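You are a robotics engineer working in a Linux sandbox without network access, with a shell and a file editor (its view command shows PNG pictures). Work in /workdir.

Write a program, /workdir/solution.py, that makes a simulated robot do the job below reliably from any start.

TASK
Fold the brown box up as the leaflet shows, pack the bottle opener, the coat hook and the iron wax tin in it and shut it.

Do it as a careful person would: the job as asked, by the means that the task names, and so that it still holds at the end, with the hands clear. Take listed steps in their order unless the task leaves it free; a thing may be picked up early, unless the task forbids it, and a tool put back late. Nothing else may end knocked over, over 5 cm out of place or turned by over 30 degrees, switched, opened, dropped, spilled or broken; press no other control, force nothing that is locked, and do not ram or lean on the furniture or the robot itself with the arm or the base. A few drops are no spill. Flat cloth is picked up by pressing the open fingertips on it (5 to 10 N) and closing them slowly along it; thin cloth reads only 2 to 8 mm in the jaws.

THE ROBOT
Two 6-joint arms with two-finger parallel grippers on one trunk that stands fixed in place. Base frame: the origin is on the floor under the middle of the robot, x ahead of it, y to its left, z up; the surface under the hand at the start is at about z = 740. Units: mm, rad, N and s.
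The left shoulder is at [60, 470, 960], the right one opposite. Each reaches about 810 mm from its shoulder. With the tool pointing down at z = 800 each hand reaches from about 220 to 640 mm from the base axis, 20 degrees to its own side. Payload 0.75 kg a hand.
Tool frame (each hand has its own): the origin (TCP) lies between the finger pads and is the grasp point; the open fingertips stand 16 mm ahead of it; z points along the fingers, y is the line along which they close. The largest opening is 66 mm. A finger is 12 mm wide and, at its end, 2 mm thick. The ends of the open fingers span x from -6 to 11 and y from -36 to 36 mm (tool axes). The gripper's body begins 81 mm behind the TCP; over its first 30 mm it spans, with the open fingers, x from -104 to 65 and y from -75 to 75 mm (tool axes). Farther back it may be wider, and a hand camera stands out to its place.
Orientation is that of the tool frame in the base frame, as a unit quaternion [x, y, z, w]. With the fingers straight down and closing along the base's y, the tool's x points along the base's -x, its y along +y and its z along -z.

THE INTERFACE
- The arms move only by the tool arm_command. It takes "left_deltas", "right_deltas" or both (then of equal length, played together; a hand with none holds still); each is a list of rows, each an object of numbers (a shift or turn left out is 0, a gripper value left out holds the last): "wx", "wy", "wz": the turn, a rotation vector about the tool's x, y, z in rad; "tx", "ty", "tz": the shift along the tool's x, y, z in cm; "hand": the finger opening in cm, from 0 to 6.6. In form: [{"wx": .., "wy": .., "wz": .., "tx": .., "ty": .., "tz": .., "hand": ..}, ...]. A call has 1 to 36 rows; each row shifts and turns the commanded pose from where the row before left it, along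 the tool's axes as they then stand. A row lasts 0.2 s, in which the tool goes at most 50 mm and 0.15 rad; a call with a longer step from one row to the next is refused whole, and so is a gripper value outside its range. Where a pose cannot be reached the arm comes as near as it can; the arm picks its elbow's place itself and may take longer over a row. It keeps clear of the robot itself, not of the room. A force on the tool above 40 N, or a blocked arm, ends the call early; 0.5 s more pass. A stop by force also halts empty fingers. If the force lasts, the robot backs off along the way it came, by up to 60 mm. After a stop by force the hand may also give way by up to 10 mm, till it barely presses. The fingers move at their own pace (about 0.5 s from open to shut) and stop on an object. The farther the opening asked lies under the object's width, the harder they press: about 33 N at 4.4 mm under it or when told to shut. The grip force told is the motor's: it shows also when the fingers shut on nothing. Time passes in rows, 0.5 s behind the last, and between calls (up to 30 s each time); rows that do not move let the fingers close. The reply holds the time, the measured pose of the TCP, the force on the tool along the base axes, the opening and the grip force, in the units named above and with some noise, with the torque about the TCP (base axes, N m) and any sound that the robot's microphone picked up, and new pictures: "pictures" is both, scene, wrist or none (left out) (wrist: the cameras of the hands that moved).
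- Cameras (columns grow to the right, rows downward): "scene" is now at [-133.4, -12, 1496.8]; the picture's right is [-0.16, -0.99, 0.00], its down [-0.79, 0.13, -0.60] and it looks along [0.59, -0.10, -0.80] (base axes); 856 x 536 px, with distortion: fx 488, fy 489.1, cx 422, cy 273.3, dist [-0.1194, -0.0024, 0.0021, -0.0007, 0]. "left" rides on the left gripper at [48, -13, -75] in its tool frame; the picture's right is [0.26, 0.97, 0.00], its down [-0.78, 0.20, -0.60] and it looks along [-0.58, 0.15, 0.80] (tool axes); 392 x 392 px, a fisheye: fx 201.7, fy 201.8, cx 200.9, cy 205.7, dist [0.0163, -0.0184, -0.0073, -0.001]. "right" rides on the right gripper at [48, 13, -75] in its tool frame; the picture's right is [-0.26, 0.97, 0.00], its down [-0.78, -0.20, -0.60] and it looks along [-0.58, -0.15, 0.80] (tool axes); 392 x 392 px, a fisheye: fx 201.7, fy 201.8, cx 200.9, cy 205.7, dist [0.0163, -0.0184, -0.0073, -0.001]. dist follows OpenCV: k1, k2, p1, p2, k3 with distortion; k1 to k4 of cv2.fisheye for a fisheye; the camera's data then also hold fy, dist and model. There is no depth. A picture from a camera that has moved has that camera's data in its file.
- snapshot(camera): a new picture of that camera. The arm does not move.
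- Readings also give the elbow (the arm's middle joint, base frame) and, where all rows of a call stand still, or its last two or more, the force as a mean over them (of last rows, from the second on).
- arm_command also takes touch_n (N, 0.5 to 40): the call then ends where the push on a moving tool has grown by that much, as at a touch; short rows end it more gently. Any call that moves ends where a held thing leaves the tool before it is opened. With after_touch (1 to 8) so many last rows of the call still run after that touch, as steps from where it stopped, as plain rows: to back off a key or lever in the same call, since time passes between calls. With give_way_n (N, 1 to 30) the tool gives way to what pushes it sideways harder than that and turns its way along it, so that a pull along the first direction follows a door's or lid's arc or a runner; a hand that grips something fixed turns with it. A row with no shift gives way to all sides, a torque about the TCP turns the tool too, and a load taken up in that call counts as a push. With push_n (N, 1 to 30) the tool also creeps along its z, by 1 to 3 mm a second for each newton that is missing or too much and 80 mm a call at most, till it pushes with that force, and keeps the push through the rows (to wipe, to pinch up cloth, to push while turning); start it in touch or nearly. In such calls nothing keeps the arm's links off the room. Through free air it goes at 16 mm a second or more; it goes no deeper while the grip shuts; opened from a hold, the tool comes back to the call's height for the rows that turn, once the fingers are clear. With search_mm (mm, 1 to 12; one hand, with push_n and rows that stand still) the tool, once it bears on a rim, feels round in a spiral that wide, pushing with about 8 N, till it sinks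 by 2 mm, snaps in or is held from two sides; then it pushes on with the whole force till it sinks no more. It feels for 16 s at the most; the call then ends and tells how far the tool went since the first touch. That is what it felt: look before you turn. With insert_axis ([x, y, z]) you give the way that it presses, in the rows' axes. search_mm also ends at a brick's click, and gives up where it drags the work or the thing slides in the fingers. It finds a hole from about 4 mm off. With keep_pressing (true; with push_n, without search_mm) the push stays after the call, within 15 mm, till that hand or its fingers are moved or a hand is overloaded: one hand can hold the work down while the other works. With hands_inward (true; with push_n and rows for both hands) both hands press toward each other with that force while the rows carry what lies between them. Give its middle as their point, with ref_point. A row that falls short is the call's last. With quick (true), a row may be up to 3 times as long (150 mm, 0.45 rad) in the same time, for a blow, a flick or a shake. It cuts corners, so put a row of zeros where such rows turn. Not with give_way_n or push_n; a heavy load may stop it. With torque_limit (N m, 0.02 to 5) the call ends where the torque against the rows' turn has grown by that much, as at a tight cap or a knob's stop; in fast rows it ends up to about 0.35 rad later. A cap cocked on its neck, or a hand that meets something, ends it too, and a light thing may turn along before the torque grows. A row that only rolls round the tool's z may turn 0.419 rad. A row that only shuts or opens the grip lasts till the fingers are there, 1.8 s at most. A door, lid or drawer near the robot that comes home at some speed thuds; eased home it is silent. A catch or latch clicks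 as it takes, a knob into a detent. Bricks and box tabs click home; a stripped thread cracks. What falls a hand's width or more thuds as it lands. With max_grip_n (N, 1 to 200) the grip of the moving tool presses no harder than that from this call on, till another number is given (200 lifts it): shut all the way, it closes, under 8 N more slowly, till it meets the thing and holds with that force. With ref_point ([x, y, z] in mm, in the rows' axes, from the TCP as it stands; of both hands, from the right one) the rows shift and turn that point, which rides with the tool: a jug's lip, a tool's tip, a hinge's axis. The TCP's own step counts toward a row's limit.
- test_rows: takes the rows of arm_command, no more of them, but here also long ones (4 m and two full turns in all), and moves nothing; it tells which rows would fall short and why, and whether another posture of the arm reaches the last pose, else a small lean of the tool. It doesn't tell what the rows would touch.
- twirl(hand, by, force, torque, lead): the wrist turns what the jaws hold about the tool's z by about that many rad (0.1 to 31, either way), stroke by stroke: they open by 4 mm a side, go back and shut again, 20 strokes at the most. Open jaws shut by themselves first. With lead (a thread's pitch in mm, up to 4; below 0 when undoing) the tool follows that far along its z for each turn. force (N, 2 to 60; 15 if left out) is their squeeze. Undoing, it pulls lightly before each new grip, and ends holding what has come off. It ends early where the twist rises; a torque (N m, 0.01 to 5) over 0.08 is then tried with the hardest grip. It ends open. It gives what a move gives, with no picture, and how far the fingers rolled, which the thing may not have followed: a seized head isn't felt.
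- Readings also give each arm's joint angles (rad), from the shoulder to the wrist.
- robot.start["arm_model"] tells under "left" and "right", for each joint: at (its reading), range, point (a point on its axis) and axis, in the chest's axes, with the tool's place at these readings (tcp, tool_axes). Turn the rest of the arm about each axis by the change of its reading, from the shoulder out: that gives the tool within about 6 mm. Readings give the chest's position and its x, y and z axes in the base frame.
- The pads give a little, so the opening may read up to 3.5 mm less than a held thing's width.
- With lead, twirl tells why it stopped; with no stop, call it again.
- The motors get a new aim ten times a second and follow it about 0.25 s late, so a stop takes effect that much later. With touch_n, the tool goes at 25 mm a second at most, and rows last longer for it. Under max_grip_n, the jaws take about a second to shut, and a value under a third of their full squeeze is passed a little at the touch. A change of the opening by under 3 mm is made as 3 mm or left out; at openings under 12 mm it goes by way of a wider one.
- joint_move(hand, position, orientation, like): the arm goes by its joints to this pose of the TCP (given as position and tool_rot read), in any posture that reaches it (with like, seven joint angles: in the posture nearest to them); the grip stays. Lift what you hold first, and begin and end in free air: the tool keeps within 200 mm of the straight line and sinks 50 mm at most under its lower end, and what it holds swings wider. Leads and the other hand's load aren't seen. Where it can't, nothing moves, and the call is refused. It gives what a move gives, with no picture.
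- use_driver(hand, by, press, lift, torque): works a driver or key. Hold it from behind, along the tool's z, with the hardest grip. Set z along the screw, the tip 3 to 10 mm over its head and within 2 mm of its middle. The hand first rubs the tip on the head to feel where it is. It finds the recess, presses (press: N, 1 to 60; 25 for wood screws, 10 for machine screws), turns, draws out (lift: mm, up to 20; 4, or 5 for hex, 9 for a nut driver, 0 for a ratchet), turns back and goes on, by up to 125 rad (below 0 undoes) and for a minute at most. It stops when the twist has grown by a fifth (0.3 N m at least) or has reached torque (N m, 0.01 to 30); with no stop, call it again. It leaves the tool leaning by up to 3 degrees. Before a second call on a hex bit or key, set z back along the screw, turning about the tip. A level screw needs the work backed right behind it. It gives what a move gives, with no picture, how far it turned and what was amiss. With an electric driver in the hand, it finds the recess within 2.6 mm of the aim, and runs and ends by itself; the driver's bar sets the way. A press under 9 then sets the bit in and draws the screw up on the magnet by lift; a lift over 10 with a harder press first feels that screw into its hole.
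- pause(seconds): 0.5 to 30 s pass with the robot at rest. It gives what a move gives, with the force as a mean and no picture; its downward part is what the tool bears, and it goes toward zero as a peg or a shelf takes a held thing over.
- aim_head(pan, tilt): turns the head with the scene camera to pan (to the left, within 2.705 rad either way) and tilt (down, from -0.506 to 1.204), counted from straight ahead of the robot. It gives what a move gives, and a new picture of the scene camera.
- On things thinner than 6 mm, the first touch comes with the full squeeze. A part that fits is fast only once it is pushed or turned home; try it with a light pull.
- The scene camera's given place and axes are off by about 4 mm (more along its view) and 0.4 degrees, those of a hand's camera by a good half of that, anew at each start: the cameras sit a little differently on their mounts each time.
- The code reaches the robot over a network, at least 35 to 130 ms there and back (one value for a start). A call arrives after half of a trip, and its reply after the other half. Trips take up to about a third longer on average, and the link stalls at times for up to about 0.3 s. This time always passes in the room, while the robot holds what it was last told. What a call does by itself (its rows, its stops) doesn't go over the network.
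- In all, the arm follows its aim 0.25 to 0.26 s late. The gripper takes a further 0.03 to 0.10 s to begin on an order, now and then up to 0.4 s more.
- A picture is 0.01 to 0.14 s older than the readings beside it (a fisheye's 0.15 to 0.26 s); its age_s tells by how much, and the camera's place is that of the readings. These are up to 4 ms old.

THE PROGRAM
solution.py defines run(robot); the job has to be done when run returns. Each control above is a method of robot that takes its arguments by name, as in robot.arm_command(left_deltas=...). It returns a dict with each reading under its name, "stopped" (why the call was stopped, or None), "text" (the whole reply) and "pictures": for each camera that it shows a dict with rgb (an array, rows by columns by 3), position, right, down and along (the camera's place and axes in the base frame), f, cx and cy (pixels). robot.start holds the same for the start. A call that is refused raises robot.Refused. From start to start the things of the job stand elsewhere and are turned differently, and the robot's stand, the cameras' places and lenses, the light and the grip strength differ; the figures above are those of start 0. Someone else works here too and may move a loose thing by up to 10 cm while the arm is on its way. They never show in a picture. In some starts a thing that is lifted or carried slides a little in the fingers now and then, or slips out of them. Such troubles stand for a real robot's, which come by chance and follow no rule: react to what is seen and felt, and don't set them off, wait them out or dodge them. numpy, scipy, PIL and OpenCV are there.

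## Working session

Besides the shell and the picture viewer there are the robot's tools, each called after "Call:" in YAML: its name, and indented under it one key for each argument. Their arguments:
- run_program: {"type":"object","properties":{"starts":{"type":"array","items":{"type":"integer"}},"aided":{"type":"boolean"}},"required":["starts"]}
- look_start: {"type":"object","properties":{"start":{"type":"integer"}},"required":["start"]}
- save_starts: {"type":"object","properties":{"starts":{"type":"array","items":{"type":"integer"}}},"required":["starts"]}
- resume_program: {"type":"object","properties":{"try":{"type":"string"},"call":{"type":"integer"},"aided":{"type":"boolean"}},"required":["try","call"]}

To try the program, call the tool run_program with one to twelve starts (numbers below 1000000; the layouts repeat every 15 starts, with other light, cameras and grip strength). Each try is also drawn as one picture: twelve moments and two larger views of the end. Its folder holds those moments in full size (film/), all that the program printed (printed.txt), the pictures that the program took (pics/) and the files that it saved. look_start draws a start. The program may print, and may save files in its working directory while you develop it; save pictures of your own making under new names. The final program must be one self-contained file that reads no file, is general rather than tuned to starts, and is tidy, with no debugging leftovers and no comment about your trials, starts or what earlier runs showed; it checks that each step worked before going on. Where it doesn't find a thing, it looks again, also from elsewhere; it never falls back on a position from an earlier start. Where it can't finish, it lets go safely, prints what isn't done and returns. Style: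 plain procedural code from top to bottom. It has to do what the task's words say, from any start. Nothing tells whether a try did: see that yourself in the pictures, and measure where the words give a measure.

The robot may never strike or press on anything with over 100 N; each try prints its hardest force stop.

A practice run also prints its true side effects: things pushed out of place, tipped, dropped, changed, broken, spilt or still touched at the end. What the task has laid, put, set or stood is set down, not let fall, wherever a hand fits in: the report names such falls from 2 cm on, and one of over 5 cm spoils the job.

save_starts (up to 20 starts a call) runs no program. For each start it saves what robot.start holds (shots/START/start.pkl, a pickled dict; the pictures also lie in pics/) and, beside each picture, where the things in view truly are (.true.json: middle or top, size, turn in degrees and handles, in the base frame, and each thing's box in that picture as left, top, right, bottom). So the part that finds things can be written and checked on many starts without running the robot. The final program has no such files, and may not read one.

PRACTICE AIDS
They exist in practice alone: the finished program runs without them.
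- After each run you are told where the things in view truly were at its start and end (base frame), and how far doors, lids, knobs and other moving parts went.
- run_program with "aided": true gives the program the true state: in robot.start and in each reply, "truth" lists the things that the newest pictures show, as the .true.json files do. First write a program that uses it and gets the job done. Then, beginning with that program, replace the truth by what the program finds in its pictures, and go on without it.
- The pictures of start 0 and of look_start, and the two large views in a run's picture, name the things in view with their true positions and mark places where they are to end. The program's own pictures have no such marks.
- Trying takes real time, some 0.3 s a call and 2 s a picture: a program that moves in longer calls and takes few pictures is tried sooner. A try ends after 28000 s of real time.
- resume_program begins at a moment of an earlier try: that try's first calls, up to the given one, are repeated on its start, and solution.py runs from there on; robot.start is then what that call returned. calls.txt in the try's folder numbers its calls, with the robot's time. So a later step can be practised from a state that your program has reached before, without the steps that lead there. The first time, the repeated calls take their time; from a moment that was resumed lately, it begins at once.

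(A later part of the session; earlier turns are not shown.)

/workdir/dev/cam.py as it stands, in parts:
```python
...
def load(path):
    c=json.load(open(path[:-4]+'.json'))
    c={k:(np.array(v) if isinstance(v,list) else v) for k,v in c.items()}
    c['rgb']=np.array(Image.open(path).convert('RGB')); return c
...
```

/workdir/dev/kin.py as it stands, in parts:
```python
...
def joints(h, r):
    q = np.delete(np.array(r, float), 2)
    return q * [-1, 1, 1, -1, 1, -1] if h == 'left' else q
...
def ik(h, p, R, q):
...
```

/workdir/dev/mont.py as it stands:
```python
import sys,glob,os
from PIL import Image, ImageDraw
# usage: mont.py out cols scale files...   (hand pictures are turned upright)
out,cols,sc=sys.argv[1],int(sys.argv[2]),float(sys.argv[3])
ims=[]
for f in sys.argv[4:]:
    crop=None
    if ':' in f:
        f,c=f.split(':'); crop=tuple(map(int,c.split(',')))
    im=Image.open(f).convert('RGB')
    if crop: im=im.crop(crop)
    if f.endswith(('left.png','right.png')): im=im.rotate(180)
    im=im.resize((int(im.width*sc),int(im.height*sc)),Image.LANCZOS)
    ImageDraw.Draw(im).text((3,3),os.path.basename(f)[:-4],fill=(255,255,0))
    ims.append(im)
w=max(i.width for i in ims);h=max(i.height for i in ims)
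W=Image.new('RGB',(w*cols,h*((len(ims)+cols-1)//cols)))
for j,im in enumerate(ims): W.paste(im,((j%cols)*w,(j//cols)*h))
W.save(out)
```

```bash
cd /workdir; cut -c1-900 runs/007_start0/printed.txt | head -12; cat > dev/sysid.py <<'EOF'
exec(open('dev/base.py').read()); exec(open('dev/kin.py').read())
log=pickle.load(open('runs/007_start0/sysid.pkl','rb'))
np.set_printoptions(precision=1, suppress=True, linewidth=200)
for l in log:
    h=l['h']; q=joints(h,l['joint angles'])
    q=ik(h,np.array(l['position']),Rot.from_quat(l['tool_rot']).as_matrix(),q)
    l['q']=q;l['qc']=ik(h,*l['cmd'],q)
    if 'stopped' in l['text'] or 'short' in l['text']: print(l['h'],l['tag'],l['text'][-200:])
for h in ('right','left'):
    L=[l for l in log if l['h']==h]
    for j in range(6):
        up=[1000*(b['qc']-b['q'])[j] for a,b in zip(L,L[1:]) if b['tag']=='small' and (b['q']-a['q'])[j]>0.005]
        dn=[1000*(b['qc']-b['q'])[j] for a,b in zip(L,L[1:]) if b['tag']=='small' and (b['q']-a['q'])[j]<-0.005]
        print(h,j,'up %.1f sd %.1f  down %.1f sd %.1f'%(np.mean(up),np.std(up),np.mean(dn),np.std(dn)))
    for a,b in zip(L,L[1:]):
        if b['tag'] not in ('big','small'): print(b['tag'].ljust(6),'err',1000*(b['qc']-b['q']),'dq',1000*(b['q']-a['q']),'F',b['contact_force'],b['position'])
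EOF
python3 dev/sysid.py
```

```text
.5]
right_tool_rot: [0.0, 1.0, -0.004, -0.01]
right_contact_force: [-1.1, -0.9, 0.2]
right_ft_torque: [0.05, 0.01, 0.04]
right_finger_gap: 66.1
right_gripper_force: 0.0
right_joint angles: [0.401, 0.112, 0.0, 1.436, 0.0, 1.614, 0.4]
right_elbow: [145.1, -433.9, 1252.1]
chest position: [-0.0, -0.1, 960.1]
chest axes: [[1.0, 0.0, 0.0], [0.0, 1.0, 0.0], [0.0, 0.0, 1.0]]
head pan, tilt: [-0.162, 0.93]
{'stopped': None, 'text': 'left hand would fall short: row 1, 2 (row 1: the arm is stretched; short by 219.0 mm and 0.0 rad; another posture of the arm reaches the last pose)', 'left hand would fall short': 'row 1, 2 (row 1: the arm is stretched; short by 219.0 mm and 0.0 rad; another posture of the arm reaches the last pose)', 'truth': [{'name': 'brown box', 'centre': [433.0, 10.0, 741.0], 'size': [183.0, 153.0, 3.0], 'yaw': -1.0, 'tilt': 0, 'foot_top_z': [740.0, 743.0]}, {'name': 'bottle opener', 'centre': [263.0, -197.0, 748.0], 'size': [116.0, 39.0, 16.0], 'yaw': 95.0, 'tilt': 0, 'foot_top_z': [740.0, 756.0]}, {'name': 'brown box inside', 'top': [433.0, 11.0, 743.0], 'size': [156.0, 116.0], 'yaw': -1.0}, {'name': 'coat hook', 'centre': [492.0, -203.0, 749.0], 'size': [107.0, 50.0, 18.0], 'yaw': 150.0, 'tilt': 0, 'foot_top_z': [740.0, 758.0]}, {'name': 'iron wax tin', 'centre': [345.0
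left big 62.9]
left joints allow a turn about the tool's z of: [2.967, -3.491]
chest position: [-0.0, -0.1, 960.1]
chest axes: [[1.0, 0.0, 0.0], [0.0, 1.0, 0.0], [0.0, 0.0, 1.0]]
head pan, tilt: [-0.162, 0.93]
left big  1263.0]
left joints allow a turn about the tool's z of: [6.109, 0.0]
chest position: [-0.0, -0.1, 960.1]
chest axes: [[1.0, 0.0, 0.0], [0.0, 1.0, 0.0], [0.0, 0.0, 1.0]]
head pan, tilt: [-0.162, 0.93]
left ax0  z of: [0.175, 0.0]
chest position: [-0.1, 0.0, 960.1]
chest axes: [[1.0, 0.0, 0.0001], [0.0, 1.0, -0.0001], [-0.0001, 0.0001, 1.0]]
head pan, tilt: [-0.162, 0.93]
stops so far: 1, the hardest at 47 N
left up ut the tool's z of: [0.175, 0.0]
chest position: [-0.0, -0.1, 960.1]
chest axes: [[1.0, 0.0, 0.0], [0.0, 1.0, 0.0], [0.0, 0.0, 1.0]]
head pan, tilt: [-0.162, 0.93]
stops so far: 1, the hardest at 47 N
right 0 up 6.6 sd 1.6  down -5.9 sd 1.6
right 1 up -6.1 sd 2.1  down -31.8 sd 4.2
right 2 up 0.1 sd 2.8  down -16.9 sd 2.9
right 3 up 7.3 sd 5.3  down -1.0 sd 7.6
right 4 up 2.8 sd 3.5  down -5.8 sd 5.0
right 5 up 6.8 sd 5.5  down -8.2 sd 6.4
press  err [ -3.1  -3.5   0.6  10.9  -2.9 -12.1] dq [-518.9   61.3   73.6 -302.   132.2 1092.9] F [1.6, 0.7, 1.9] [468.1, -336.7, 772.6]
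press  err [ -3.5  -3.3  -1.5   9.9  -1.2 -10.9] dq [ 0.4  7.1  1.9  5.4 -7.4 -7.2] F [0.1, 0.3, 2.0] [467.6, -336.6, 769.3]
press  err [ -3.6  -3.5  -0.1  10.6  -2.1 -12.2] dq [ 0.2  7.6 -1.7  3.6 -4.8 -4.9] F [1.0, -0.3, 1.9] [467.9, -336.5, 766.5]
press  err [ -2.8  -4.1  -1.    9.8  -5.  -11. ] dq [-0.8  8.1  0.5  5.3 -2.7 -7.3] F [-0.4, 0.2, 1.6] [467.0, -336.6, 763.2]
press  err [ -2.   -4.1  -1.1  10.   -5.2 -10.5] dq [-0.7  7.4 -0.4  4.2 -5.4 -6.6] F [0.1, 0.7, 1.9] [467.0, -336.9, 760.2]
press  err [-2.1 -3.7 -2.4  9.5 -4.4 -9.9] dq [ 0.1  7.2  0.7  5.  -6.3 -6.8] F [0.4, 0.4, 1.4] [466.7, -336.9, 757.1]
press  err [-1.   3.5 -5.7  6.8 -5.9 -7.8] dq [-1.1  0.3  2.6  7.3 -3.9 -8.3] F [-3.1, -1.0, 7.5] [466.8, -336.9, 756.7]
press  err [ -0.3   9.7  -4.1  12.  -14.6 -12.8] dq [-0.8  1.5 -2.3 -0.7  3.3 -1.3] F [-6.4, -2.0, 14.0] [466.9, -337.0, 756.6]
press  err [  1.8  16.5  -5.4  10.7 -19.8 -12. ] dq [-2.1  0.8  0.4  5.9 -0.1 -7. ] F [-9.0, -3.4, 20.7] [467.2, -337.2, 756.5]
ax0    err [  2.8  19.7 -13.8   4.  -18.1  -4.9] dq [-1.6  0.9 -0.5  3.3  2.3 -3. ] F [-10.8, -3.7, 22.9] [467.2, -337.3, 756.5]
ax0    err [  3.7  19.4 -15.1   3.6 -25.4  -2.3] dq [-1.4  4.4 -7.8 -3.1 11.4  1.5] F [-13.9, -4.7, 22.9] [467.4, -337.2, 756.4]
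ax0    err [  4.2  15.3  -6.1   7.1 -29.5  -6.4] dq [0. 0. 0. 0. 0. 0.] F [-11.2, -5.9, 23.1] [467.4, -337.2, 756.4]
ax0    err [  4.6  12.4   1.3  10.2 -31.1  -9.8] dq [ 0.2 -1.2  1.6  0.3 -2.4 -0.7] F [-5.8, -4.9, 22.1] [467.4, -337.3, 756.5]
ax0    err [  5.4  11.8   2.2   4.5 -24.9  -7.9] dq [ -0.2  -3.5   8.1   9.3 -10.3  -6. ] F [-4.9, -4.4, 19.8] [467.2, -337.3, 756.5]
ax0    err [  6.   10.1   5.8   2.5 -21.9 -10.1] dq [-0.1 -2.4  5.3  5.5 -7.  -2. ] F [-1.3, -3.2, 18.5] [467.1, -337.4, 756.5]
ax0    err [  5.4  14.2  -3.1  -1.  -17.9  -5.9] dq [-0. -0. -0. -0.  0.  0.] F [-7.3, -2.7, 18.3] [467.1, -337.4, 756.5]
ax0    err [  4.2  18.  -10.9  -1.2 -14.8  -3.6] dq [ 0.7  0.2 -1.2 -3.3  0.9  1.8] F [-9.9, -4.1, 19.3] [467.1, -337.4, 756.5]
ax1    err [  9.1  18.3 -11.6  -0.3 -16.4   0.2] dq [-0.   0.2 -0.4 -0.2  0.2  0.2] F [-10.7, -2.8, 20.7] [467.2, -337.4, 756.5]
ax1    err [ 14.5  17.   -9.5   1.6 -23.    2.6] dq [-0.6  1.8 -3.2 -1.1  5.2  1.7] F [-9.8, -4.5, 22.1] [467.2, -337.3, 756.5]
ax1    err [  9.7  16.5  -8.4   0.9 -21.6  -1.5] dq [ 0.  0. -0.  0. -0. -0.] F [-11.3, -4.3, 21.1] [467.2, -337.3, 756.5]
ax1    err [  4.9  16.   -7.3   0.1 -20.2  -5.5] dq [ 0. -0.  0.  0. -0. -0.] F [-10.5, -3.5, 20.5] [467.2, -337.3, 756.5]
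ax1    err [  0.   15.6  -6.3  -0.7 -18.8  -9.5] dq [0. 0. 0. 0. 0. 0.] F [-10.2, -3.1, 19.6] [467.2, -337.3, 756.5]
ax1    err [ -5.3  14.8  -3.6   2.7 -19.  -13.4] dq [ 0.5  0.4 -1.6 -4.2  1.7 -0.1] F [-9.3, -0.8, 18.7] [467.2, -337.4, 756.5]
ax1    err [ -0.4  15.2  -4.6   3.5 -20.4  -9.4] dq [-0.  0. -0. -0.  0. -0.] F [-7.3, -2.6, 19.8] [467.2, -337.4, 756.5]
ax1    err [  4.1  15.7  -5.6   4.3 -21.8  -5.6] dq [ 0.2  0.  -0.1  0.  -0.1  0.2] F [-9.9, -3.3, 20.2] [467.2, -337.3, 756.5]
up     err [  4.1   8.   -4.8  -0.3 -16.5   0.7] dq [0. 0. 0. 0. 0. 0.] F [-7.0, -2.2, 16.0] [467.2, -337.3, 756.5]
up     err [ 3.9  1.2 -5.2 -5.2 -9.9  3.5] dq [ 0.2 -0.9  1.2  0.3 -1.2  3.4] F [-3.4, -1.6, 11.9] [467.1, -337.3, 756.6]
up     err [ 3.  -5.5 -4.6 -7.3 -4.2  4.1] dq [ 0.9 -0.9  0.2 -2.4 -0.2  5.6] F [-0.2, 1.6, 6.7] [467.0, -337.2, 756.8]
up     err [  2.1 -12.8  -3.6  -8.8   1.5   5. ] dq [ 0.8 -0.2 -0.5 -3.  -0.2  5.2] F [1.1, 1.9, 3.6] [467.0, -337.2, 756.8]
up     err [  1.  -19.4  -3.   -3.7   6.7   3.1] dq [ 1.1 -0.9 -0.1 -9.5  0.4  8.1] F [3.1, 1.8, -0.7] [466.5, -337.8, 756.7]
up     err [  0.9 -25.6  -2.1   4.6   2.2   1.2] dq [  0.2  -1.3  -0.5 -12.8  10.2   8.1] F [2.4, 0.3, -3.0] [464.4, -338.5, 757.0]
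up     err [  1.1 -30.6  -0.7   5.1  -1.    1.2] dq [-0.3 -2.4 -1.2 -4.8  8.9  6.1] F [3.7, 0.6, -3.4] [463.5, -338.5, 758.3]
up     err [  1.3 -28.7  -0.7   6.3  -0.7   0.1] dq [-0.2 -9.2  0.2 -5.6  5.4  7.2] F [3.1, 0.4, -3.8] [464.0, -338.7, 762.0]
left 0 up -55.8 sd 78.8  down -12.4 sd 16.9
left 1 up -102.5 sd 82.2  down -100.4 sd 74.7
left 2 up 19.5 sd 113.9  down -5.5 sd 94.5
left 3 up 86.1 sd 741.2  down 359.1 sd 356.4
left 4 up 26.0 sd 198.4  down 67.4 sd 269.2
left 5 up -655.9 sd 559.7  down -517.7 sd 815.9
press  err [ -3.1 -14.4 -12.   -8.3  -7.2  -0.2] dq [-491.1 -265.5  839.4 -798.   725.  -249.6] F [0.5, 0.6, -2.0] [236.5, 116.4, 764.9]
press  err [ -3.3  -5.2 -11.4  -7.6  -8.4   1.9] dq [  0.3   0.8  -1.2 -47.6  -0.4  45.7] F [-1.0, 1.1, 0.5] [237.8, 114.9, 765.6]
press  err [ -4.    4.5 -12.3  -2.   -9.2  -1.3] dq [  0.7   0.3   0.3 -51.3  -1.1  49.8] F [-1.6, 2.7, 2.6] [239.0, 113.8, 766.3]
press  err [ -3.    5.8 -11.   -5.8  -8.3  -0.1] dq [ -1.    8.8  -2.2 -40.6  -3.3  44. ] F [-1.0, 2.1, 2.6] [238.8, 112.9, 764.1]
press  err [ -4.2  10.  -12.   -2.   -3.4  -3.4] dq [  1.2   5.9   0.1 -46.7  -7.6  47.1] F [-2.1, 5.4, 6.4] [238.8, 112.1, 762.9]
press  err [ -4.3  16.2 -12.6  -4.9  -0.7  -1.2] dq [  0.1   3.9  -0.4 -38.5  -5.7  40.1] F [-2.4, 9.0, 13.0] [238.9, 111.0, 762.4]
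press  err [ -3.8  23.  -12.7 -15.9   1.4   7.5] dq [ -0.5   3.4  -1.1 -28.8  -5.5  31.9] F [-3.3, 11.1, 18.2] [238.8, 109.7, 762.1]
ax0    err [  20.8   18.1  -75.9  533.9  -70.1 -854. ] dq [   0.2   13.7  -30.9  349.7   15.5 -537.8] F [-2.5, 8.5, 8.4] [237.9, 111.2, 756.7]
ax0    err [  25.6   19.6  -79.3  538.6  -72.8 -856.4] dq [ 0.2  0.4 -0.9  3.3 -0.6 -1.3] F [-3.1, 4.4, 4.9] [238.0, 111.0, 756.7]
ax0    err [  20.3   17.   -73.5  527.6  -69.4 -841.4] dq [  0.3   0.7  -1.4   3.   -0.1 -11.3] F [-1.2, 3.2, 3.5] [238.3, 110.7, 756.7]
ax0    err [  15.7   14.1  -68.7  547.9  -67.3 -863.4] dq [ -0.5   1.1  -0.5 -28.4   1.2  25.8] F [-0.1, 0.3, 1.5] [238.9, 109.9, 756.8]
ax0    err [  11.    12.2  -64.8  555.3  -65.8 -873.2] dq [ -0.4   0.    0.3 -15.6   1.8  13.7] F [0.2, -0.5, 1.4] [239.3, 109.7, 756.9]
ax0    err [   8.7   10.6  -65.9  588.8  -62.9 -906.5] dq [ -2.8  -0.2   5.4 -41.8   0.4  37.2] F [1.4, -1.4, 1.2] [238.0, 110.1, 756.5]
ax0    err [  14.9   12.4  -70.   588.1  -68.4 -905.3] dq [-1.1 -0.  -0.2  9.   2.2 -5.2] F [1.1, -1.0, 1.9] [237.8, 110.3, 756.3]
ax0    err [  17.9   14.3  -71.4  561.8  -68.1 -884. ] dq [  2.1  -0.   -2.8  34.6  -3.6 -25.2] F [-1.1, 0.8, 3.2] [237.9, 110.2, 756.5]
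ax1    err [  20.5   11.4  -65.3  561.   -66.7 -880.4] dq [  0.7   0.1   0.5 -11.4  -1.   12. ] F [-0.8, -0.7, 2.7] [238.1, 110.1, 756.6]
ax1    err [  20.6    8.3  -58.9  548.   -65.5 -864.9] dq [ 3.2  0.2  0.2  0.9 -0.9  0.1] F [0.3, -2.2, 0.7] [239.0, 110.7, 756.5]
ax1    err [  17.4   11.4  -66.2  565.9  -66.2 -883.8] dq [-0.1 -0.2  0.7 -5.8  0.4  3.4] F [1.1, -0.7, 1.0] [239.0, 110.8, 756.5]
ax1    err [  13.6   13.8  -72.5  575.5  -65.4 -893.2] dq [ 0.6  0.5 -0.4  2.5 -1.1 -6.2] F [0.3, -0.2, 2.3] [239.0, 110.8, 756.4]
ax1    err [  10.7   16.7  -78.4  584.7  -66.5 -903.5] dq [-0.4 -0.1 -0.7  3.   0.7 -5.3] F [-1.2, 4.1, 5.9] [239.1, 110.6, 756.5]
ax1    err [   8.3   19.9  -82.8  576.1  -68.7 -895.4] dq [ -0.9  -0.3  -2.2  20.8   1.7 -23.6] F [-2.0, 7.9, 8.4] [239.2, 110.3, 756.7]
ax1    err [  11.6   16.3  -75.2  562.9  -68.3 -878.8] dq [-0.1  0.7 -0.9  1.   0.  -1.1] F [-1.9, 6.7, 9.0] [239.3, 110.1, 756.6]
ax1    err [  15.3   13.7  -69.3  555.6  -68.9 -871.9] dq [-0.4 -0.3  0.7 -4.8  1.   8.7] F [-1.3, 4.6, 8.3] [239.3, 110.2, 756.6]
up     err [  16.4    5.6  -70.1  577.   -74.6 -891.6] dq [-1.1 -1.2  1.5  6.4  1.6 -9.2] F [1.9, -3.1, -0.4] [238.8, 110.7, 756.6]
up     err [  15.8   -2.4  -68.   563.   -77.9 -889.6] dq [  0.6  -1.3  -1.4  41.2  -1.1 -30.2] F [2.3, -2.8, -3.5] [238.5, 111.1, 756.8]
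up     err [  16.3   -7.4  -74.8  600.3  -85.1 -919.8] dq [ -0.4  -4.2   7.3 -10.8   2.5   2.8] F [1.9, -2.7, -4.7] [237.7, 113.0, 757.0]
up     err [  17.3   -5.5  -80.8  620.4  -88.9 -949.7] dq [ -1.1 -11.2   6.4   5.6  -1.    3.1] F [2.6, -2.7, -4.5] [236.7, 113.4, 760.0]
up     err [  18.9  -13.5  -81.7  650.1  -97.  -977.6] dq [-1.6 -1.2  1.2 -4.8  3.   1.9] F [3.6, -2.9, -3.5] [236.6, 113.5, 760.2]
up     err [   20.    -13.1   -88.5   675.2  -103.6 -1004.7] dq [-1.  -9.5  7.1 -0.8  1.3  1.8] F [2.2, -2.8, -5.1] [235.8, 114.5, 762.4]
up     err [   19.8   -15.8   -92.9   712.2  -108.3 -1031.6] dq [  0.2  -6.4   4.4 -13.5  -0.8   2.4] F [2.6, -3.1, -3.7] [235.6, 114.7, 764.2]
up     err [   18.4   -14.4   -97.9   714.1  -112.9 -1043.6] dq [  1.3 -10.4   5.   20.9  -1.  -11.8] F [3.4, -3.2, -5.4] [235.4, 115.6, 766.9]
```

```bash
cd /workdir
cat > dev/lib.py <<'EOF'
import numpy as np, cv2, pickle
from scipy.spatial.transform import Rotation as Rot
np.set_printoptions(precision=1, suppress=True, linewidth=200)
DOWN = np.diag([-1., 1., -1.])
SHOULDER = {'left': np.array([60., 470., 960.]), 'right': np.array([60., -470., 960.])}
UPPER, FORE, WRIST = np.hypot(300., 59.55), 300., 200.
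KINK = np.arctan2(59.55, 300.)
TOOL0 = np.array([[0., 0, 1], [0, 1, 0], [-1, 0, 0]])
STIFF = np.array([60., 265, 227, 15, 40, 10])
def rot(axis, a):
    c, s = np.cos(a), np.sin(a)
    i, j = (axis + 1) % 3, (axis + 2) % 3
    R = np.eye(3); R[i, i] = R[j, j] = c; R[j, i] = s; R[i, j] = -s
    return R
def Rx(d): return rot(0, np.radians(d))
def Ry(d): return rot(1, np.radians(d))
def Rz(d): return rot(2, np.radians(d))
def V(*a): return np.array(a, float)
def fk(h, q):
    R = rot(2, q[0]); s = SHOULDER[h]
    axes = [R[:, 2], R[:, 1]]
    R = R @ rot(1, q[1]); e = s + R @ [59.55, 0, 300.]
    axes.append(R[:, 1]); R = R @ rot(1, q[2] - np.pi / 2); w = e + FORE * R[:, 0]
    axes.append(R[:, 0]); R = R @ rot(0, q[3])
    axes.append(R[:, 1]); R = R @ rot(1, q[4])
    axes.append(R[:, 0]); R = R @ rot(0, q[5])
    return w + WRIST * R[:, 0], R @ TOOL0, np.array([s, s, e, w, w, w]), np.array(axes)
def ik(h, p, R):
    d = p - WRIST * R[:, 2] - SHOULDER[h]
    r = np.linalg.norm(d)
    if r > 602: raise ValueError(f'{h} hand cannot reach {p}: {r:.0f}')
    q1 = np.arctan2(d[1], d[0])
    q3 = KINK + np.arccos((r * r - UPPER ** 2 - FORE ** 2) / (2 * UPPER * FORE))
    q2 = np.arctan2(np.hypot(d[0], d[1]), d[2]) - np.arccos((r * r + UPPER ** 2 - FORE ** 2) / (2 * UPPER * r)) - KINK
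    M = (rot(2, q1) @ rot(1, q2 + q3 - np.pi / 2)).T @ R @ TOOL0.T
    return V(q1, q2, q3, np.arctan2(M[1, 0], -M[2, 0]), np.arccos(np.clip(M[0, 0], -1, 1)), np.arctan2(M[0, 1], M[0, 2]))
def jac(h, q, at):
    p, R, pts, axes = fk(h, q)
    return np.cross(axes, at - pts).T
class S: pass
class Arm:
    def __init__(s, h):
        s.h = h; s.sign = np.zeros(6); s.bias = V(0, -19, -8.5, 0, 0, 0) / 1000; s.play = V(6.2, 13, 8.5, 4, 4.5, 7.5) / 1000
        s.gap = 66; s.force = np.zeros(3); s.tip = V(0, 0, 16)
def meas(h):
    return np.array(S.last[h + '_position'], float), Rot.from_quat(S.last[h + '_tool_rot']).as_matrix()
def init(robot):
    S.robot = robot; S.last = robot.start; S.arm = {h: Arm(h) for h in ('left', 'right')}; S.log = []; S.n = 0
    for h, sg in (('left', 1), ('right', -1)):
        p = V(330, sg * 400, 1000)
        S.last = robot.joint_move(hand=h, position=list(p), orientation=[0, 1, 0, 0]); S.n += 1
        a = S.arm[h]; a.cmd = (p, DOWN); a.q = ik(h, p, DOWN); a.qc = a.q.copy()
def between(P0, P1, t):
    return P0[0] + t * (P1[0] - P0[0]), P0[1] @ Rot.from_rotvec(t * Rot.from_matrix(P0[1].T @ P1[1]).as_rotvec()).as_matrix()
def rows_for(a, qs, forces):
    rows = []
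    for q, f in zip(qs, forces):
        a.sign = np.clip(a.sign + (q - a.q) / 0.002, -1, 1); a.q = q
        p, R = fk(a.h, q)[:2]
        a.qc = q + a.bias + a.play * a.sign + jac(a.h, q, p + R @ a.tip).T @ f / 1000 / STIFF
        P1 = fk(a.h, a.qc)[:2]; P0 = a.cmd
        n = int(np.ceil(max(np.linalg.norm(P1[0] - P0[0]) / 49, Rot.from_matrix(P0[1].T @ P1[1]).magnitude() / 0.147, 1e-6)))
        for k in range(n):
            P = between(P0, P1, (k + 1) / n)
            w = Rot.from_matrix(a.cmd[1].T @ P[1]).as_rotvec(); t = a.cmd[1].T @ (P[0] - a.cmd[0]) / 10
            rows.append(dict(zip(('wx', 'wy', 'wz', 'tx', 'ty', 'tz'), map(float, [*w, *t])))); a.cmd = P
    return rows
def send(a, rows, learn=False, say=True, **kw):
    h = a.h
    while rows:
        part, rows = rows[:36], rows[36:]
        S.last = S.robot.arm_command(**{h + '_deltas': part}, **({k: v for k, v in kw.items() if k != 'pictures'} if rows else kw)); S.n += 1
        if S.last['stopped'] or 'short' in S.last['text']: break
    pm, Rm = meas(h); qm = ik(h, pm, Rm); p, R = fk(h, a.q)[:2]
    extra = [l for l in S.last['text'].split('\n') if not l.startswith(('left_', 'right_', 'time', 'chest', 'head', 'left joints', 'right joints', 'stops so far'))]
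    S.log.append(dict(h=h, q=qm, qd=a.q, qc=a.qc, sign=a.sign.copy(), learn=learn, F=S.last[h + '_contact_force']))
    if say: print(S.n, h[0], 'want', p + R @ a.tip, 'err', pm + Rm @ a.tip - p - R @ a.tip, 'F', S.last[h + '_contact_force'], 'gap', S.last[h + '_finger_gap'], *extra, angles())
    if 'measured one' in S.last['text']: a.cmd = (pm, Rm); a.q = qm
    elif learn: a.bias = a.bias + 0.7 * (a.q - qm)
def angles():
    T = S.last.get('truth', []); T = T['things'] if isinstance(T, dict) else T
    short = lambda n: ''.join(w[0] for w in n.split()[2:]) if n != 'brown box lid' else 'lid'
    return '| ' + ' '.join(f"{short(t['name'])}={t['now']:.0f}" if 'now' in t else f"{t['centre']}{t['yaw']:.0f}/{t['tilt']}" for t in sorted(T, key=lambda t: t['name']) if t['name'].startswith('brown') and 'inside' not in t['name'] and abs(t.get('now', 1)) >= 0.6)
def line(h, pts, R=None, tip=None, force=None, gap=None, step=10, learn=False, **kw):
    """Straight pieces for the tool's point `tip`; a point may be (point, axes) or (point, axes, force)."""
    a = S.arm[h]
    if tip is not None: a.tip = V(*tip)
    p0, R0 = fk(h, a.q)[:2]; P0 = (p0 + R0 @ a.tip, R0); qs = []; fs = []
    f1 = V(0, 0, 0) if force is None else V(*force)
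    for P in pts:
        if isinstance(P, tuple):
            if P[1] is not None: R = P[1]
            if len(P) > 2: f1 = V(*P[2])
            P = P[0]
        P1 = (V(*P), R0 if R is None else R)
        n = int(np.ceil(max(np.linalg.norm(P1[0] - P0[0]) / step, Rot.from_matrix(P0[1].T @ P1[1]).magnitude() / min(0.12, step * 0.012), 1e-6)))
        for k in range(1, n + 1):
            p, Rk = between(P0, P1, k / n); qs.append(ik(h, p - Rk @ a.tip, Rk)); fs.append(a.force + (f1 - a.force) * k / n)
        P0 = P1; a.force = f1
    rows = rows_for(a, qs, fs)
    if gap is not None: rows[0]['hand'] = gap / 10; a.gap = gap
    send(a, rows, learn, **kw)
def swing(h, p, R, tip=(0, 0, 16), gap=None, **kw):
    """Through free air, by the joints."""
    a = S.arm[h]; a.tip = V(*tip); a.force = V(0, 0, 0)
    q1 = ik(h, V(*p) - R @ a.tip, R); q0 = a.q
    P = [fk(h, q0 + (q1 - q0) * t)[:2] for t in np.linspace(0, 1, 11)]
    n = int(np.ceil(10 * max(max(np.linalg.norm(B[0] - A[0]) / 42, Rot.from_matrix(A[1].T @ B[1]).magnitude() / 0.135, 1e-6) for A, B in zip(P, P[1:]))))
    ts = list(np.arange(1, n) / n) + [1 - 0.3 / n, 1]
    rows = rows_for(a, [q0 + (q1 - q0) * t for t in ts], [a.force] * len(ts))
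    if gap is not None: rows[0]['hand'] = gap / 10; a.gap = gap
    send(a, rows, True, **kw)
def thing(name):
    T = S.last['truth']; T = T['things'] if isinstance(T, dict) else T
    return next(t for t in T if t['name'] == name)
EOF
cat dev/lib.py > solution.py; cat >> solution.py <<'EOF'
def run(robot):
    init(robot)
    S.last = robot.aim_head(pan=0.0, tilt=0.9); S.n += 1
    RL = Rx(-25) @ Rz(90) @ DOWN
    swing('left', [420, 60, 800], RL, gap=0)
    line('left', [[420, 60, 760]], learn=True)
    line('left', [[420, 60, 750]], learn=True, step=4)
    line('left', [[420, 60, 743], ([420, 60, 743], None, (0, 0, -5)), ([420, 60, 743], None, (0, 0, -15))], step=3)
    RR = Rx(25) @ Ry(-15) @ Rz(-90) @ DOWN
    tip = (0, -33, 16)
    swing('right', [282, -30, 800], RR, tip=tip)
    line('right', [[282, -30, 760]], learn=True)
    line('right', [[282, -30, 750]], learn=True, step=4)
    line('right', [[282, -30, 742]], step=3)
    line('right', [[292, -30, 742]], step=3, pictures='wrist')
    line('right', [[298, -30, 742]], step=2, pictures='wrist')
    for a in (5, 15, 30, 50, 70, 90, 110):
        r = 43 if a < 40 else 38
        line('right', [[341 - r * np.cos(np.radians(a)), -30, 742 + r * np.sin(np.radians(a))]], step=3, pictures='wrist')
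    line('right', [[300, -30, 780]], step=3, pictures='both')
    S.last = robot.pause(seconds=5); print(angles())
EOF
```

```text
(no output)
```

Call:
run_program:
  starts: [0]
  aided: true

```text
start 0: the program ran to its end; ended at 45 s after 22 calls; force stops 0; side effects: gift box is still touched; picture: runs/008_start0/film.png
truly, at the start (base frame, mm): brown box middle [433.0, 10.0, 741.0], turned -1.0 degrees; bottle opener middle [263.0, -197.0, 748.0], turned 95.0 degrees; brown box inside top [433.0, 11.0, 743.0], turned -1.0 degrees; coat hook middle [492.0, -203.0, 749.0], turned 150.0 degrees; iron wax tin middle [345.0, -226.0, 749.0], turned 75.0 degrees; brown box left side middle [317.0, 11.0, 741.0], turned to 0.0 degrees (shut 90.0, open 0.0); brown box left front ear middle [316.0, -92.0, 741.0], turned to -0.0 degrees (shut 90.0, open 0.0); brown box left back ear middle [318.0, 111.0, 741.0], turned to 0.0 degrees (shut 90.0, open 0.0); brown box front wall middle [432.0, -92.0, 741.0], turned to -0.0 degrees (shut 90.0, open 0.0); brown box back wall middle [434.0, 111.0, 741.0], turned to -0.0 degrees (shut 90.0, open 0.0); brown box wall top middle [431.0, -120.0, 741.0], turned to -0.0 degrees (shut 90.0, open 0.0); brown box inner wall middle [431.0, -147.0, 741.0], turned to -0.0 degrees (shut 90.0, open 0.0); brown box right side middle [549.0, 8.0, 741.0], turned to 0.0 degrees (shut 90.0, open 0.0); brown box left lid wing middle [329.0, 211.0, 741.0], turned to 0.0 degrees (shut 90.0, open 0.0); brown box right front ear middle [548.0, -94.0, 741.0], turned to -0.0 degrees (shut 90.0, open 0.0); brown box lid middle [435.0, 207.0, 741.0], turned to 0.0 degrees (shut 90.0, open 0.0)
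truly, at the end (base frame, mm): brown box middle [434.0, 8.0, 741.0], turned -1.0 degrees; bottle opener middle [263.0, -197.0, 748.0], turned 95.0 degrees; brown box inside top [434.0, 10.0, 743.0], turned -1.0 degrees; coat hook middle [492.0, -203.0, 749.0], turned 150.0 degrees; iron wax tin middle [345.0, -226.0, 749.0], turned 75.0 degrees; brown box back wall middle [435.0, 110.0, 741.0], turned to 0.1 degrees (shut 90.0, open 0.0); brown box left side middle [318.0, 9.0, 742.0], turned to 1.5 degrees (shut 90.0, open 0.0); brown box left front ear middle [317.0, -93.0, 742.0], turned to -0.0 degrees (shut 90.0, open 0.0); brown box left back ear middle [319.0, 110.0, 742.0], turned to 0.1 degrees (shut 90.0, open 0.0); brown box front wall middle [433.0, -93.0, 742.0], turned to -0.0 degrees (shut 90.0, open 0.0); brown box right back ear middle [551.0, 108.0, 742.0], turned to 0.1 degrees (shut 90.0, open 0.0); brown box lid middle [436.0, 206.0, 742.0], turned to -0.1 degrees (shut 90.0, open 0.0); brown box right side middle [550.0, 7.0, 742.0], turned to 0.1 degrees (shut 90.0, open 0.0); brown box wall top middle [433.0, -121.0, 742.0], turned to -0.0 degrees (shut 90.0, open 0.0); brown box inner wall middle [433.0, -148.0, 742.0], turned to -0.0 degrees (shut 90.0, open 0.0); brown box left lid wing middle [330.0, 210.0, 741.0], turned to 0.0 degrees (shut 90.0, open 0.0)
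truly, parts that move: brown box left side turns from 90 (shut) to 0 (open) degrees: 0 at the start, 0 to 1.8 on the way, 1.5 at the end; brown box left front ear turns from 90 (shut) to 0 (open) degrees: -0 at the start, -0 to -0 on the way, -0 at the end; brown box left back ear turns from 90 (shut) to 0 (open) degrees: 0 at the start, 0 to 0.1 on the way, 0.1 at the end; brown box front wall turns from 90 (shut) to 0 (open) degrees: -0 at the start, -0 to -0 on the way, -0 at the end; brown box back wall turns from 90 (shut) to 0 (open) degrees: -0 at the start, -0 to 0.1 on the way, 0.1 at the end; brown box wall top turns from 90 (shut) to 0 (open) degrees: -0 at the start, -0 to -0 on the way, -0 at the end; brown box inner wall turns from 90 (shut) to 0 (open) degrees: -0 at the start, -0 to -0 on the way, -0 at the end; brown box right side turns from 90 (shut) to 0 (open) degrees: 0 at the start, 0 to 0.1 on the way, 0.1 at the end
4 l want [420.  60. 800.] err [-0.3  0.1 -1.1] F [-3.8, 4.2, 1.6] gap 0.0 | [433.0, 10.0, 741.0]-1/0
5 l want [420.  60. 760.] err [-1.4  0.3 -0.8] F [0.2, -0.1, 1.7] gap 0.0 | [433.0, 10.0, 741.0]-1/0
6 l want [420.  60. 750.] err [-1.9  0.5 -2. ] F [-1.7, 1.2, 2.3] gap 0.0 | [433.0, 10.0, 741.0]-1/0
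7 l want [420.  60. 743.] err [-0.2 -0.9  2.4] F [-3.5, 1.3, 19.8] gap 0.0 | [434.0, 9.0, 741.0]-1/0
8 r want [282. -30. 800.] err [-0.2 -0.9 -0. ] F [-1.4, -4.7, 1.3] gap 66.1 | [434.0, 9.0, 741.0]-1/0
9 r want [282. -30. 760.] err [ 0.1 -0.8 -1.3] F [0.4, -0.4, 1.4] gap 66.1 | [434.0, 9.0, 741.0]-1/0
10 r want [282. -30. 750.] err [-2.9 -1.1 -2. ] F [-1.4, -3.5, 2.1] gap 66.1 | [434.0, 9.0, 741.0]-1/0
11 r want [282. -30. 742.] err [-1.7  0.3  1.3] F [-3.7, -7.5, 5.8] gap 66.1 | [434.0, 9.0, 741.0]-1/0
12 r want [292. -30. 742.] err [1.2 1.9 1.5] F [-4.1, -3.5, 2.6] gap 66.1 | [434.0, 8.0, 741.0]-1/0
13 r want [298. -30. 742.] err [-2.8  2.2  1.6] F [-5.3, -4.7, 2.2] gap 66.1 | [434.0, 8.0, 741.0]-1/0
14 r want [298.2 -30.  745.7] err [-2.9  1.9  0.1] F [-2.4, -0.2, -4.7] gap 66.1 | [434.0, 8.0, 741.0]-1/0 ls=2
15 r want [299.5 -30.  753.1] err [1.9 1.6 2.9] F [-0.1, 0.2, -4.0] gap 66.1 | [434.0, 8.0, 741.0]-1/0 ls=2
16 r want [303.8 -30.  763.5] err [1.2 1.3 2.1] F [-1.0, -0.4, -3.7] gap 66.1 | [434.0, 8.0, 741.0]-1/0 ls=2
17 r want [316.6 -30.  771.1] err [2.  1.8 3.2] F [-1.2, -0.8, -2.1] gap 66.1 | [434.0, 8.0, 741.0]-1/0 ls=2
18 r want [328.  -30.  777.7] err [1.  0.6 2.1] F [-1.4, 0.4, -2.5] gap 66.1 | [434.0, 8.0, 741.0]-1/0 ls=2
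19 r want [341. -30. 780.] err [1.  0.5 1.4] F [-3.5, -3.7, 2.3] gap 66.1 | [434.0, 8.0, 741.0]-1/0 ls=2
20 r want [354.  -30.  777.7] err [0.8 0.2 1.1] F [-3.3, -3.8, 2.5] gap 66.1 | [434.0, 8.0, 741.0]-1/0 ls=2
21 r want [300. -30. 780.] err [1.9 1.4 3.6] F [4.2, 5.2, -2.7] gap 66.1 | [434.0, 8.0, 741.0]-1/0 ls=2
| [434.0, 8.0, 741.0]-1/0 ls=2
```

```bash
cd /workdir; d=runs/008_start0/pics; python3 dev/mont.py pics/a.png 4 3 $(for f in $(ls $d/*right.png | sed -n '2,5p'); do echo $f:80,120,200,240; done)
```

```text
(no output)
```

View /workdir/pics/a.png

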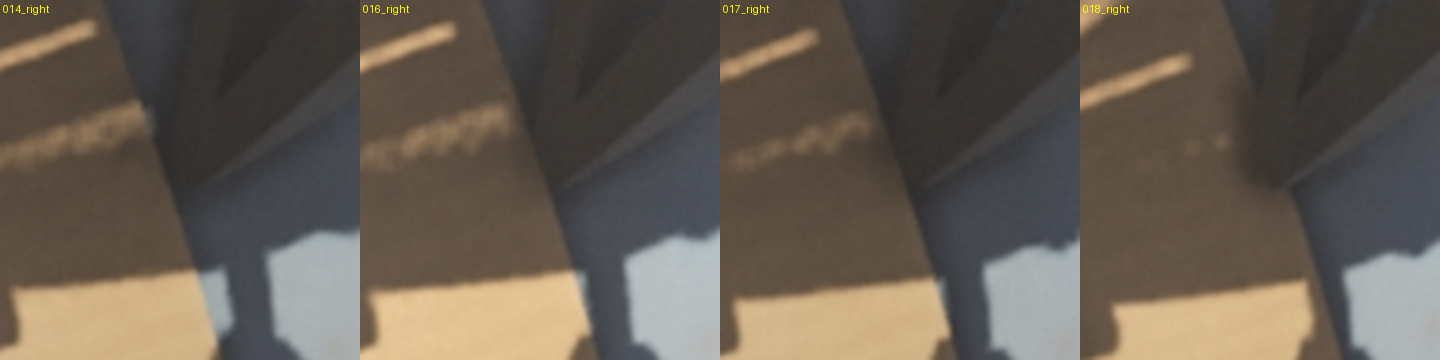

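```bash
cd /workdir; cat dev/lib.py > solution.py; cat >> solution.py <<'EOF'
def run(robot):
    init(robot)
    S.last = robot.aim_head(pan=0.0, tilt=0.9); S.n += 1
    RL = Rx(-25) @ Rz(90) @ DOWN
    swing('left', [420, 60, 800], RL, gap=0)
    line('left', [[420, 60, 755]], learn=True)
    line('left', [[420, 60, 743], ([420, 60, 743], None, (0, 0, -5)), ([420, 60, 743], None, (0, 0, -18))], step=3)
    RR = Rx(25) @ Ry(-25) @ Rz(-90) @ DOWN
    tip = (0, -33, 16)
    swing('right', [282, -30, 800], RR, tip=tip)
    line('right', [[282, -30, 755]], learn=True)
    line('right', [[282, -30, 742]], step=3)
    line('right', [[295, -30, 742]], step=3)
    line('right', [[296, -30, 742]], step=2, force=(6, 0, 0))
    for a in (3, 8, 15, 30, 50, 70, 90, 110):
        r = 46 if a < 40 else 40
        c, s = np.cos(np.radians(a)), np.sin(np.radians(a))
        line('right', [[342 - r * c, -30, 743 + r * s]], step=3, force=(6 * c, 0, -6 * s) if a < 40 else None)
    line('right', [[300, -30, 780]], step=3, pictures='both')
    S.last = robot.pause(seconds=5); print(angles())
EOF
```

```text
(no output)
```

Call:
run_program:
  starts: [0]
  aided: true

```text
start 0: the program ran to its end; ended at 49 s after 22 calls; force stops 0; side effects: gift box is still touched; picture: runs/009_start0/film.png
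truly, at the start (base frame, mm): brown box middle [433.0, 10.0, 741.0], turned -1.0 degrees; bottle opener middle [263.0, -197.0, 748.0], turned 95.0 degrees; brown box inside top [433.0, 11.0, 743.0], turned -1.0 degrees; coat hook middle [492.0, -203.0, 749.0], turned 150.0 degrees; iron wax tin middle [345.0, -226.0, 749.0], turned 75.0 degrees; brown box left side middle [317.0, 11.0, 741.0], turned to 0.0 degrees (shut 90.0, open 0.0); brown box left front ear middle [316.0, -92.0, 741.0], turned to -0.0 degrees (shut 90.0, open 0.0); brown box left back ear middle [318.0, 111.0, 741.0], turned to 0.0 degrees (shut 90.0, open 0.0); brown box front wall middle [432.0, -92.0, 741.0], turned to -0.0 degrees (shut 90.0, open 0.0); brown box back wall middle [434.0, 111.0, 741.0], turned to -0.0 degrees (shut 90.0, open 0.0); brown box wall top middle [431.0, -120.0, 741.0], turned to -0.0 degrees (shut 90.0, open 0.0); brown box inner wall middle [431.0, -147.0, 741.0], turned to -0.0 degrees (shut 90.0, open 0.0); brown box right side middle [549.0, 8.0, 741.0], turned to 0.0 degrees (shut 90.0, open 0.0); brown box left lid wing middle [329.0, 211.0, 741.0], turned to 0.0 degrees (shut 90.0, open 0.0); brown box right front ear middle [548.0, -94.0, 741.0], turned to -0.0 degrees (shut 90.0, open 0.0); brown box lid middle [435.0, 207.0, 741.0], turned to 0.0 degrees (shut 90.0, open 0.0)
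truly, at the end (base frame, mm): brown box middle [441.0, 12.0, 741.0], turned 2.0 degrees; bottle opener middle [263.0, -197.0, 748.0], turned 95.0 degrees; brown box inside top [441.0, 14.0, 743.0], turned 2.0 degrees; coat hook middle [492.0, -203.0, 749.0], turned 150.0 degrees; iron wax tin middle [345.0, -226.0, 749.0], turned 75.0 degrees; brown box back wall middle [437.0, 114.0, 742.0], turned to 0.2 degrees (shut 90.0, open 0.0); brown box left side middle [325.0, 7.0, 742.0], turned to 0.8 degrees (shut 90.0, open 0.0); brown box left front ear middle [329.0, -95.0, 742.0], turned to -0.0 degrees (shut 90.0, open 0.0); brown box left back ear middle [321.0, 108.0, 742.0], turned to 0.1 degrees (shut 90.0, open 0.0); brown box right back ear middle [553.0, 118.0, 742.0], turned to 0.1 degrees (shut 90.0, open 0.0); brown box lid middle [433.0, 209.0, 742.0], turned to -0.2 degrees (shut 90.0, open 0.0); brown box right side middle [557.0, 17.0, 742.0], turned to 0.1 degrees (shut 90.0, open 0.0); brown box front wall middle [445.0, -89.0, 742.0], turned to 0.1 degrees (shut 90.0, open 0.0); brown box wall top middle [446.0, -117.0, 742.0], turned to -0.0 degrees (shut 90.0, open 0.0); brown box left lid wing middle [327.0, 208.0, 742.0], turned to 0.0 degrees (shut 90.0, open 0.0); brown box inner wall middle [448.0, -144.0, 742.0], turned to -0.0 degrees (shut 90.0, open 0.0)
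truly, parts that move: brown box left side turns from 90 (shut) to 0 (open) degrees: 0 at the start, 0 to 2.6 on the way, 0.8 at the end; brown box left front ear turns from 90 (shut) to 0 (open) degrees: -0 at the start, -0 to -0 on the way, -0 at the end; brown box left back ear turns from 90 (shut) to 0 (open) degrees: 0 at the start, 0 to 0.1 on the way, 0.1 at the end; brown box front wall turns from 90 (shut) to 0 (open) degrees: -0 at the start, -0 to 0.1 on the way, 0.1 at the end; brown box back wall turns from 90 (shut) to 0 (open) degrees: -0 at the start, -0 to 0.2 on the way, 0.2 at the end; brown box wall top turns from 90 (shut) to 0 (open) degrees: -0 at the start, -0 to -0 on the way, -0 at the end; brown box inner wall turns from 90 (shut) to 0 (open) degrees: -0 at the start, -0 to -0 on the way, -0 at the end; brown box right side turns from 90 (shut) to 0 (open) degrees: 0 at the start, 0 to 0.1 on the way, 0.1 at the end
4 l want [420.  60. 800.] err [-0.3  0.1 -1.1] F [-3.8, 4.2, 1.6] gap 0.0 | [433.0, 10.0, 741.0]-1/0
5 l want [420.  60. 755.] err [-1.3  0.2 -0.9] F [-0.4, 1.1, 2.1] gap 0.0 | [433.0, 10.0, 741.0]-1/0
6 l want [420.  60. 743.] err [-0.2 -0.8  2.5] F [-2.1, 0.2, 25.6] gap 0.0 | [433.0, 9.0, 741.0]-1/0
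8 r want [282. -30. 800.] err [1.3 1.8 1.1] F [0.3, -2.9, 1.4] gap 66.1 | [433.0, 9.0, 741.0]-1/0
9 r want [282. -30. 755.] err [-0.6 -2.1 -1.6] F [0.1, -1.7, 2.0] gap 66.1 | [433.0, 9.0, 741.0]-1/0
10 r want [282. -30. 742.] err [0.6 2.5 2. ] F [-0.7, -3.2, 2.9] gap 66.1 | [433.0, 9.0, 741.0]-1/0
11 r want [295. -30. 742.] err [-5.3  2.6 -0.2] F [-5.1, -4.9, 2.9] gap 66.1 | [433.0, 9.0, 741.0]-1/0
12 r want [296. -30. 742.] err [-3.   1.2 -0. ] F [-11.0, -3.0, 4.7] gap 66.1 | [436.0, 10.0, 741.0]0/0
13 r want [296.1 -30.  745.4] err [ 3.  -0.4 -1.5] F [-6.1, 4.2, -3.8] gap 66.1 | [441.0, 12.0, 741.0]2/0 ls=3
14 r want [296.4 -30.  749.4] err [ 27.1 -16.3   1.5] F [-0.9, 0.7, -3.3] gap 66.1 | [441.0, 12.0, 741.0]2/0 ls=1
15 r want [297.6 -30.  754.9] err [ 26.5 -15.3   0.9] F [0.3, -0.8, -3.6] gap 66.1 | [441.0, 12.0, 741.0]2/0 ls=1
16 r want [302.2 -30.  766. ] err [ 20.5 -14.3  -2. ] F [0.1, -0.2, -3.0] gap 66.1 | [441.0, 12.0, 741.0]2/0 ls=1
17 r want [316.3 -30.  773.6] err [ 4.7 -3.1  0.4] F [0.0, 0.1, -3.0] gap 66.1 | [441.0, 12.0, 741.0]2/0 ls=1
18 r want [328.3 -30.  780.6] err [-0.5 -0.2 -0. ] F [0.5, -0.9, -3.1] gap 66.1 | [441.0, 12.0, 741.0]2/0 ls=1
19 r want [342. -30. 783.] err [-0.6 -0.1  0. ] F [-3.4, -3.4, 1.9] gap 66.1 | [441.0, 12.0, 741.0]2/0 ls=1
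20 r want [355.7 -30.  780.6] err [-0.3  0.8 -0.6] F [-2.5, -4.1, 2.0] gap 66.1 | [441.0, 12.0, 741.0]2/0 ls=1
21 r want [300. -30. 780.] err [0.3 0.6 0.6] F [3.0, 5.5, -2.9] gap 66.1 | [441.0, 12.0, 741.0]2/0 ls=1
| [441.0, 12.0, 741.0]2/0 ls=1
```

```bash
cd /workdir; cat dev/lib.py > solution.py; cat >> solution.py <<'EOF'
def run(robot):
    init(robot)
    S.last = robot.aim_head(pan=0.0, tilt=0.9); S.n += 1
    RL = Rx(-30) @ Ry(15) @ Rz(90) @ DOWN
    swing('left', [420, 60, 800], RL, gap=0, say=False)
    line('left', [[420, 60, 755]], learn=True, say=False)
    line('left', [[420, 60, 744], ([420, 60, 744], None, (0, 0, -5)), ([420, 60, 744], None, (0, 0, -22))], step=3)
    tip = (0, -33, 16)
    for name, RR, F, st in (('A', Rz(15) @ Rx(25) @ Ry(-25) @ Rz(-90) @ DOWN, 5, 8), ('A-', Rz(-15) @ Rx(25) @ Ry(-25) @ Rz(-90) @ DOWN, 5, 8), ('D', Ry(-10) @ Rz(-90) @ DOWN, 5, 8), ('C', Ry(-45) @ Rz(-90) @ DOWN, 5, 8)):
        print(name)
        x = thing('brown box')['centre'][0] - 140
        swing('right', [x - 12, -30, 800], RR, tip=tip, say=False)
        line('right', [[x - 12, -30, 755]], learn=True, say=False)
        line('right', [[x - 12, -30, 738]], step=3)
        z = (meas('right')[0] + meas('right')[1] @ tip)[2]
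        line('right', [[x - 3, -30, z - 1]], step=3)
        line('right', [([x, -30, z - 1], None, (F, 0, 0))], step=1)
        line('right', [[x + 2, -30, z + 16]], step=st, force=(F, 0, 0), pictures='wrist')
        line('right', [[x - 12, -30, z + 16]], step=st)
        if thing('brown box left side')['now'] > 5: break
EOF
```

```text
(no output)
```

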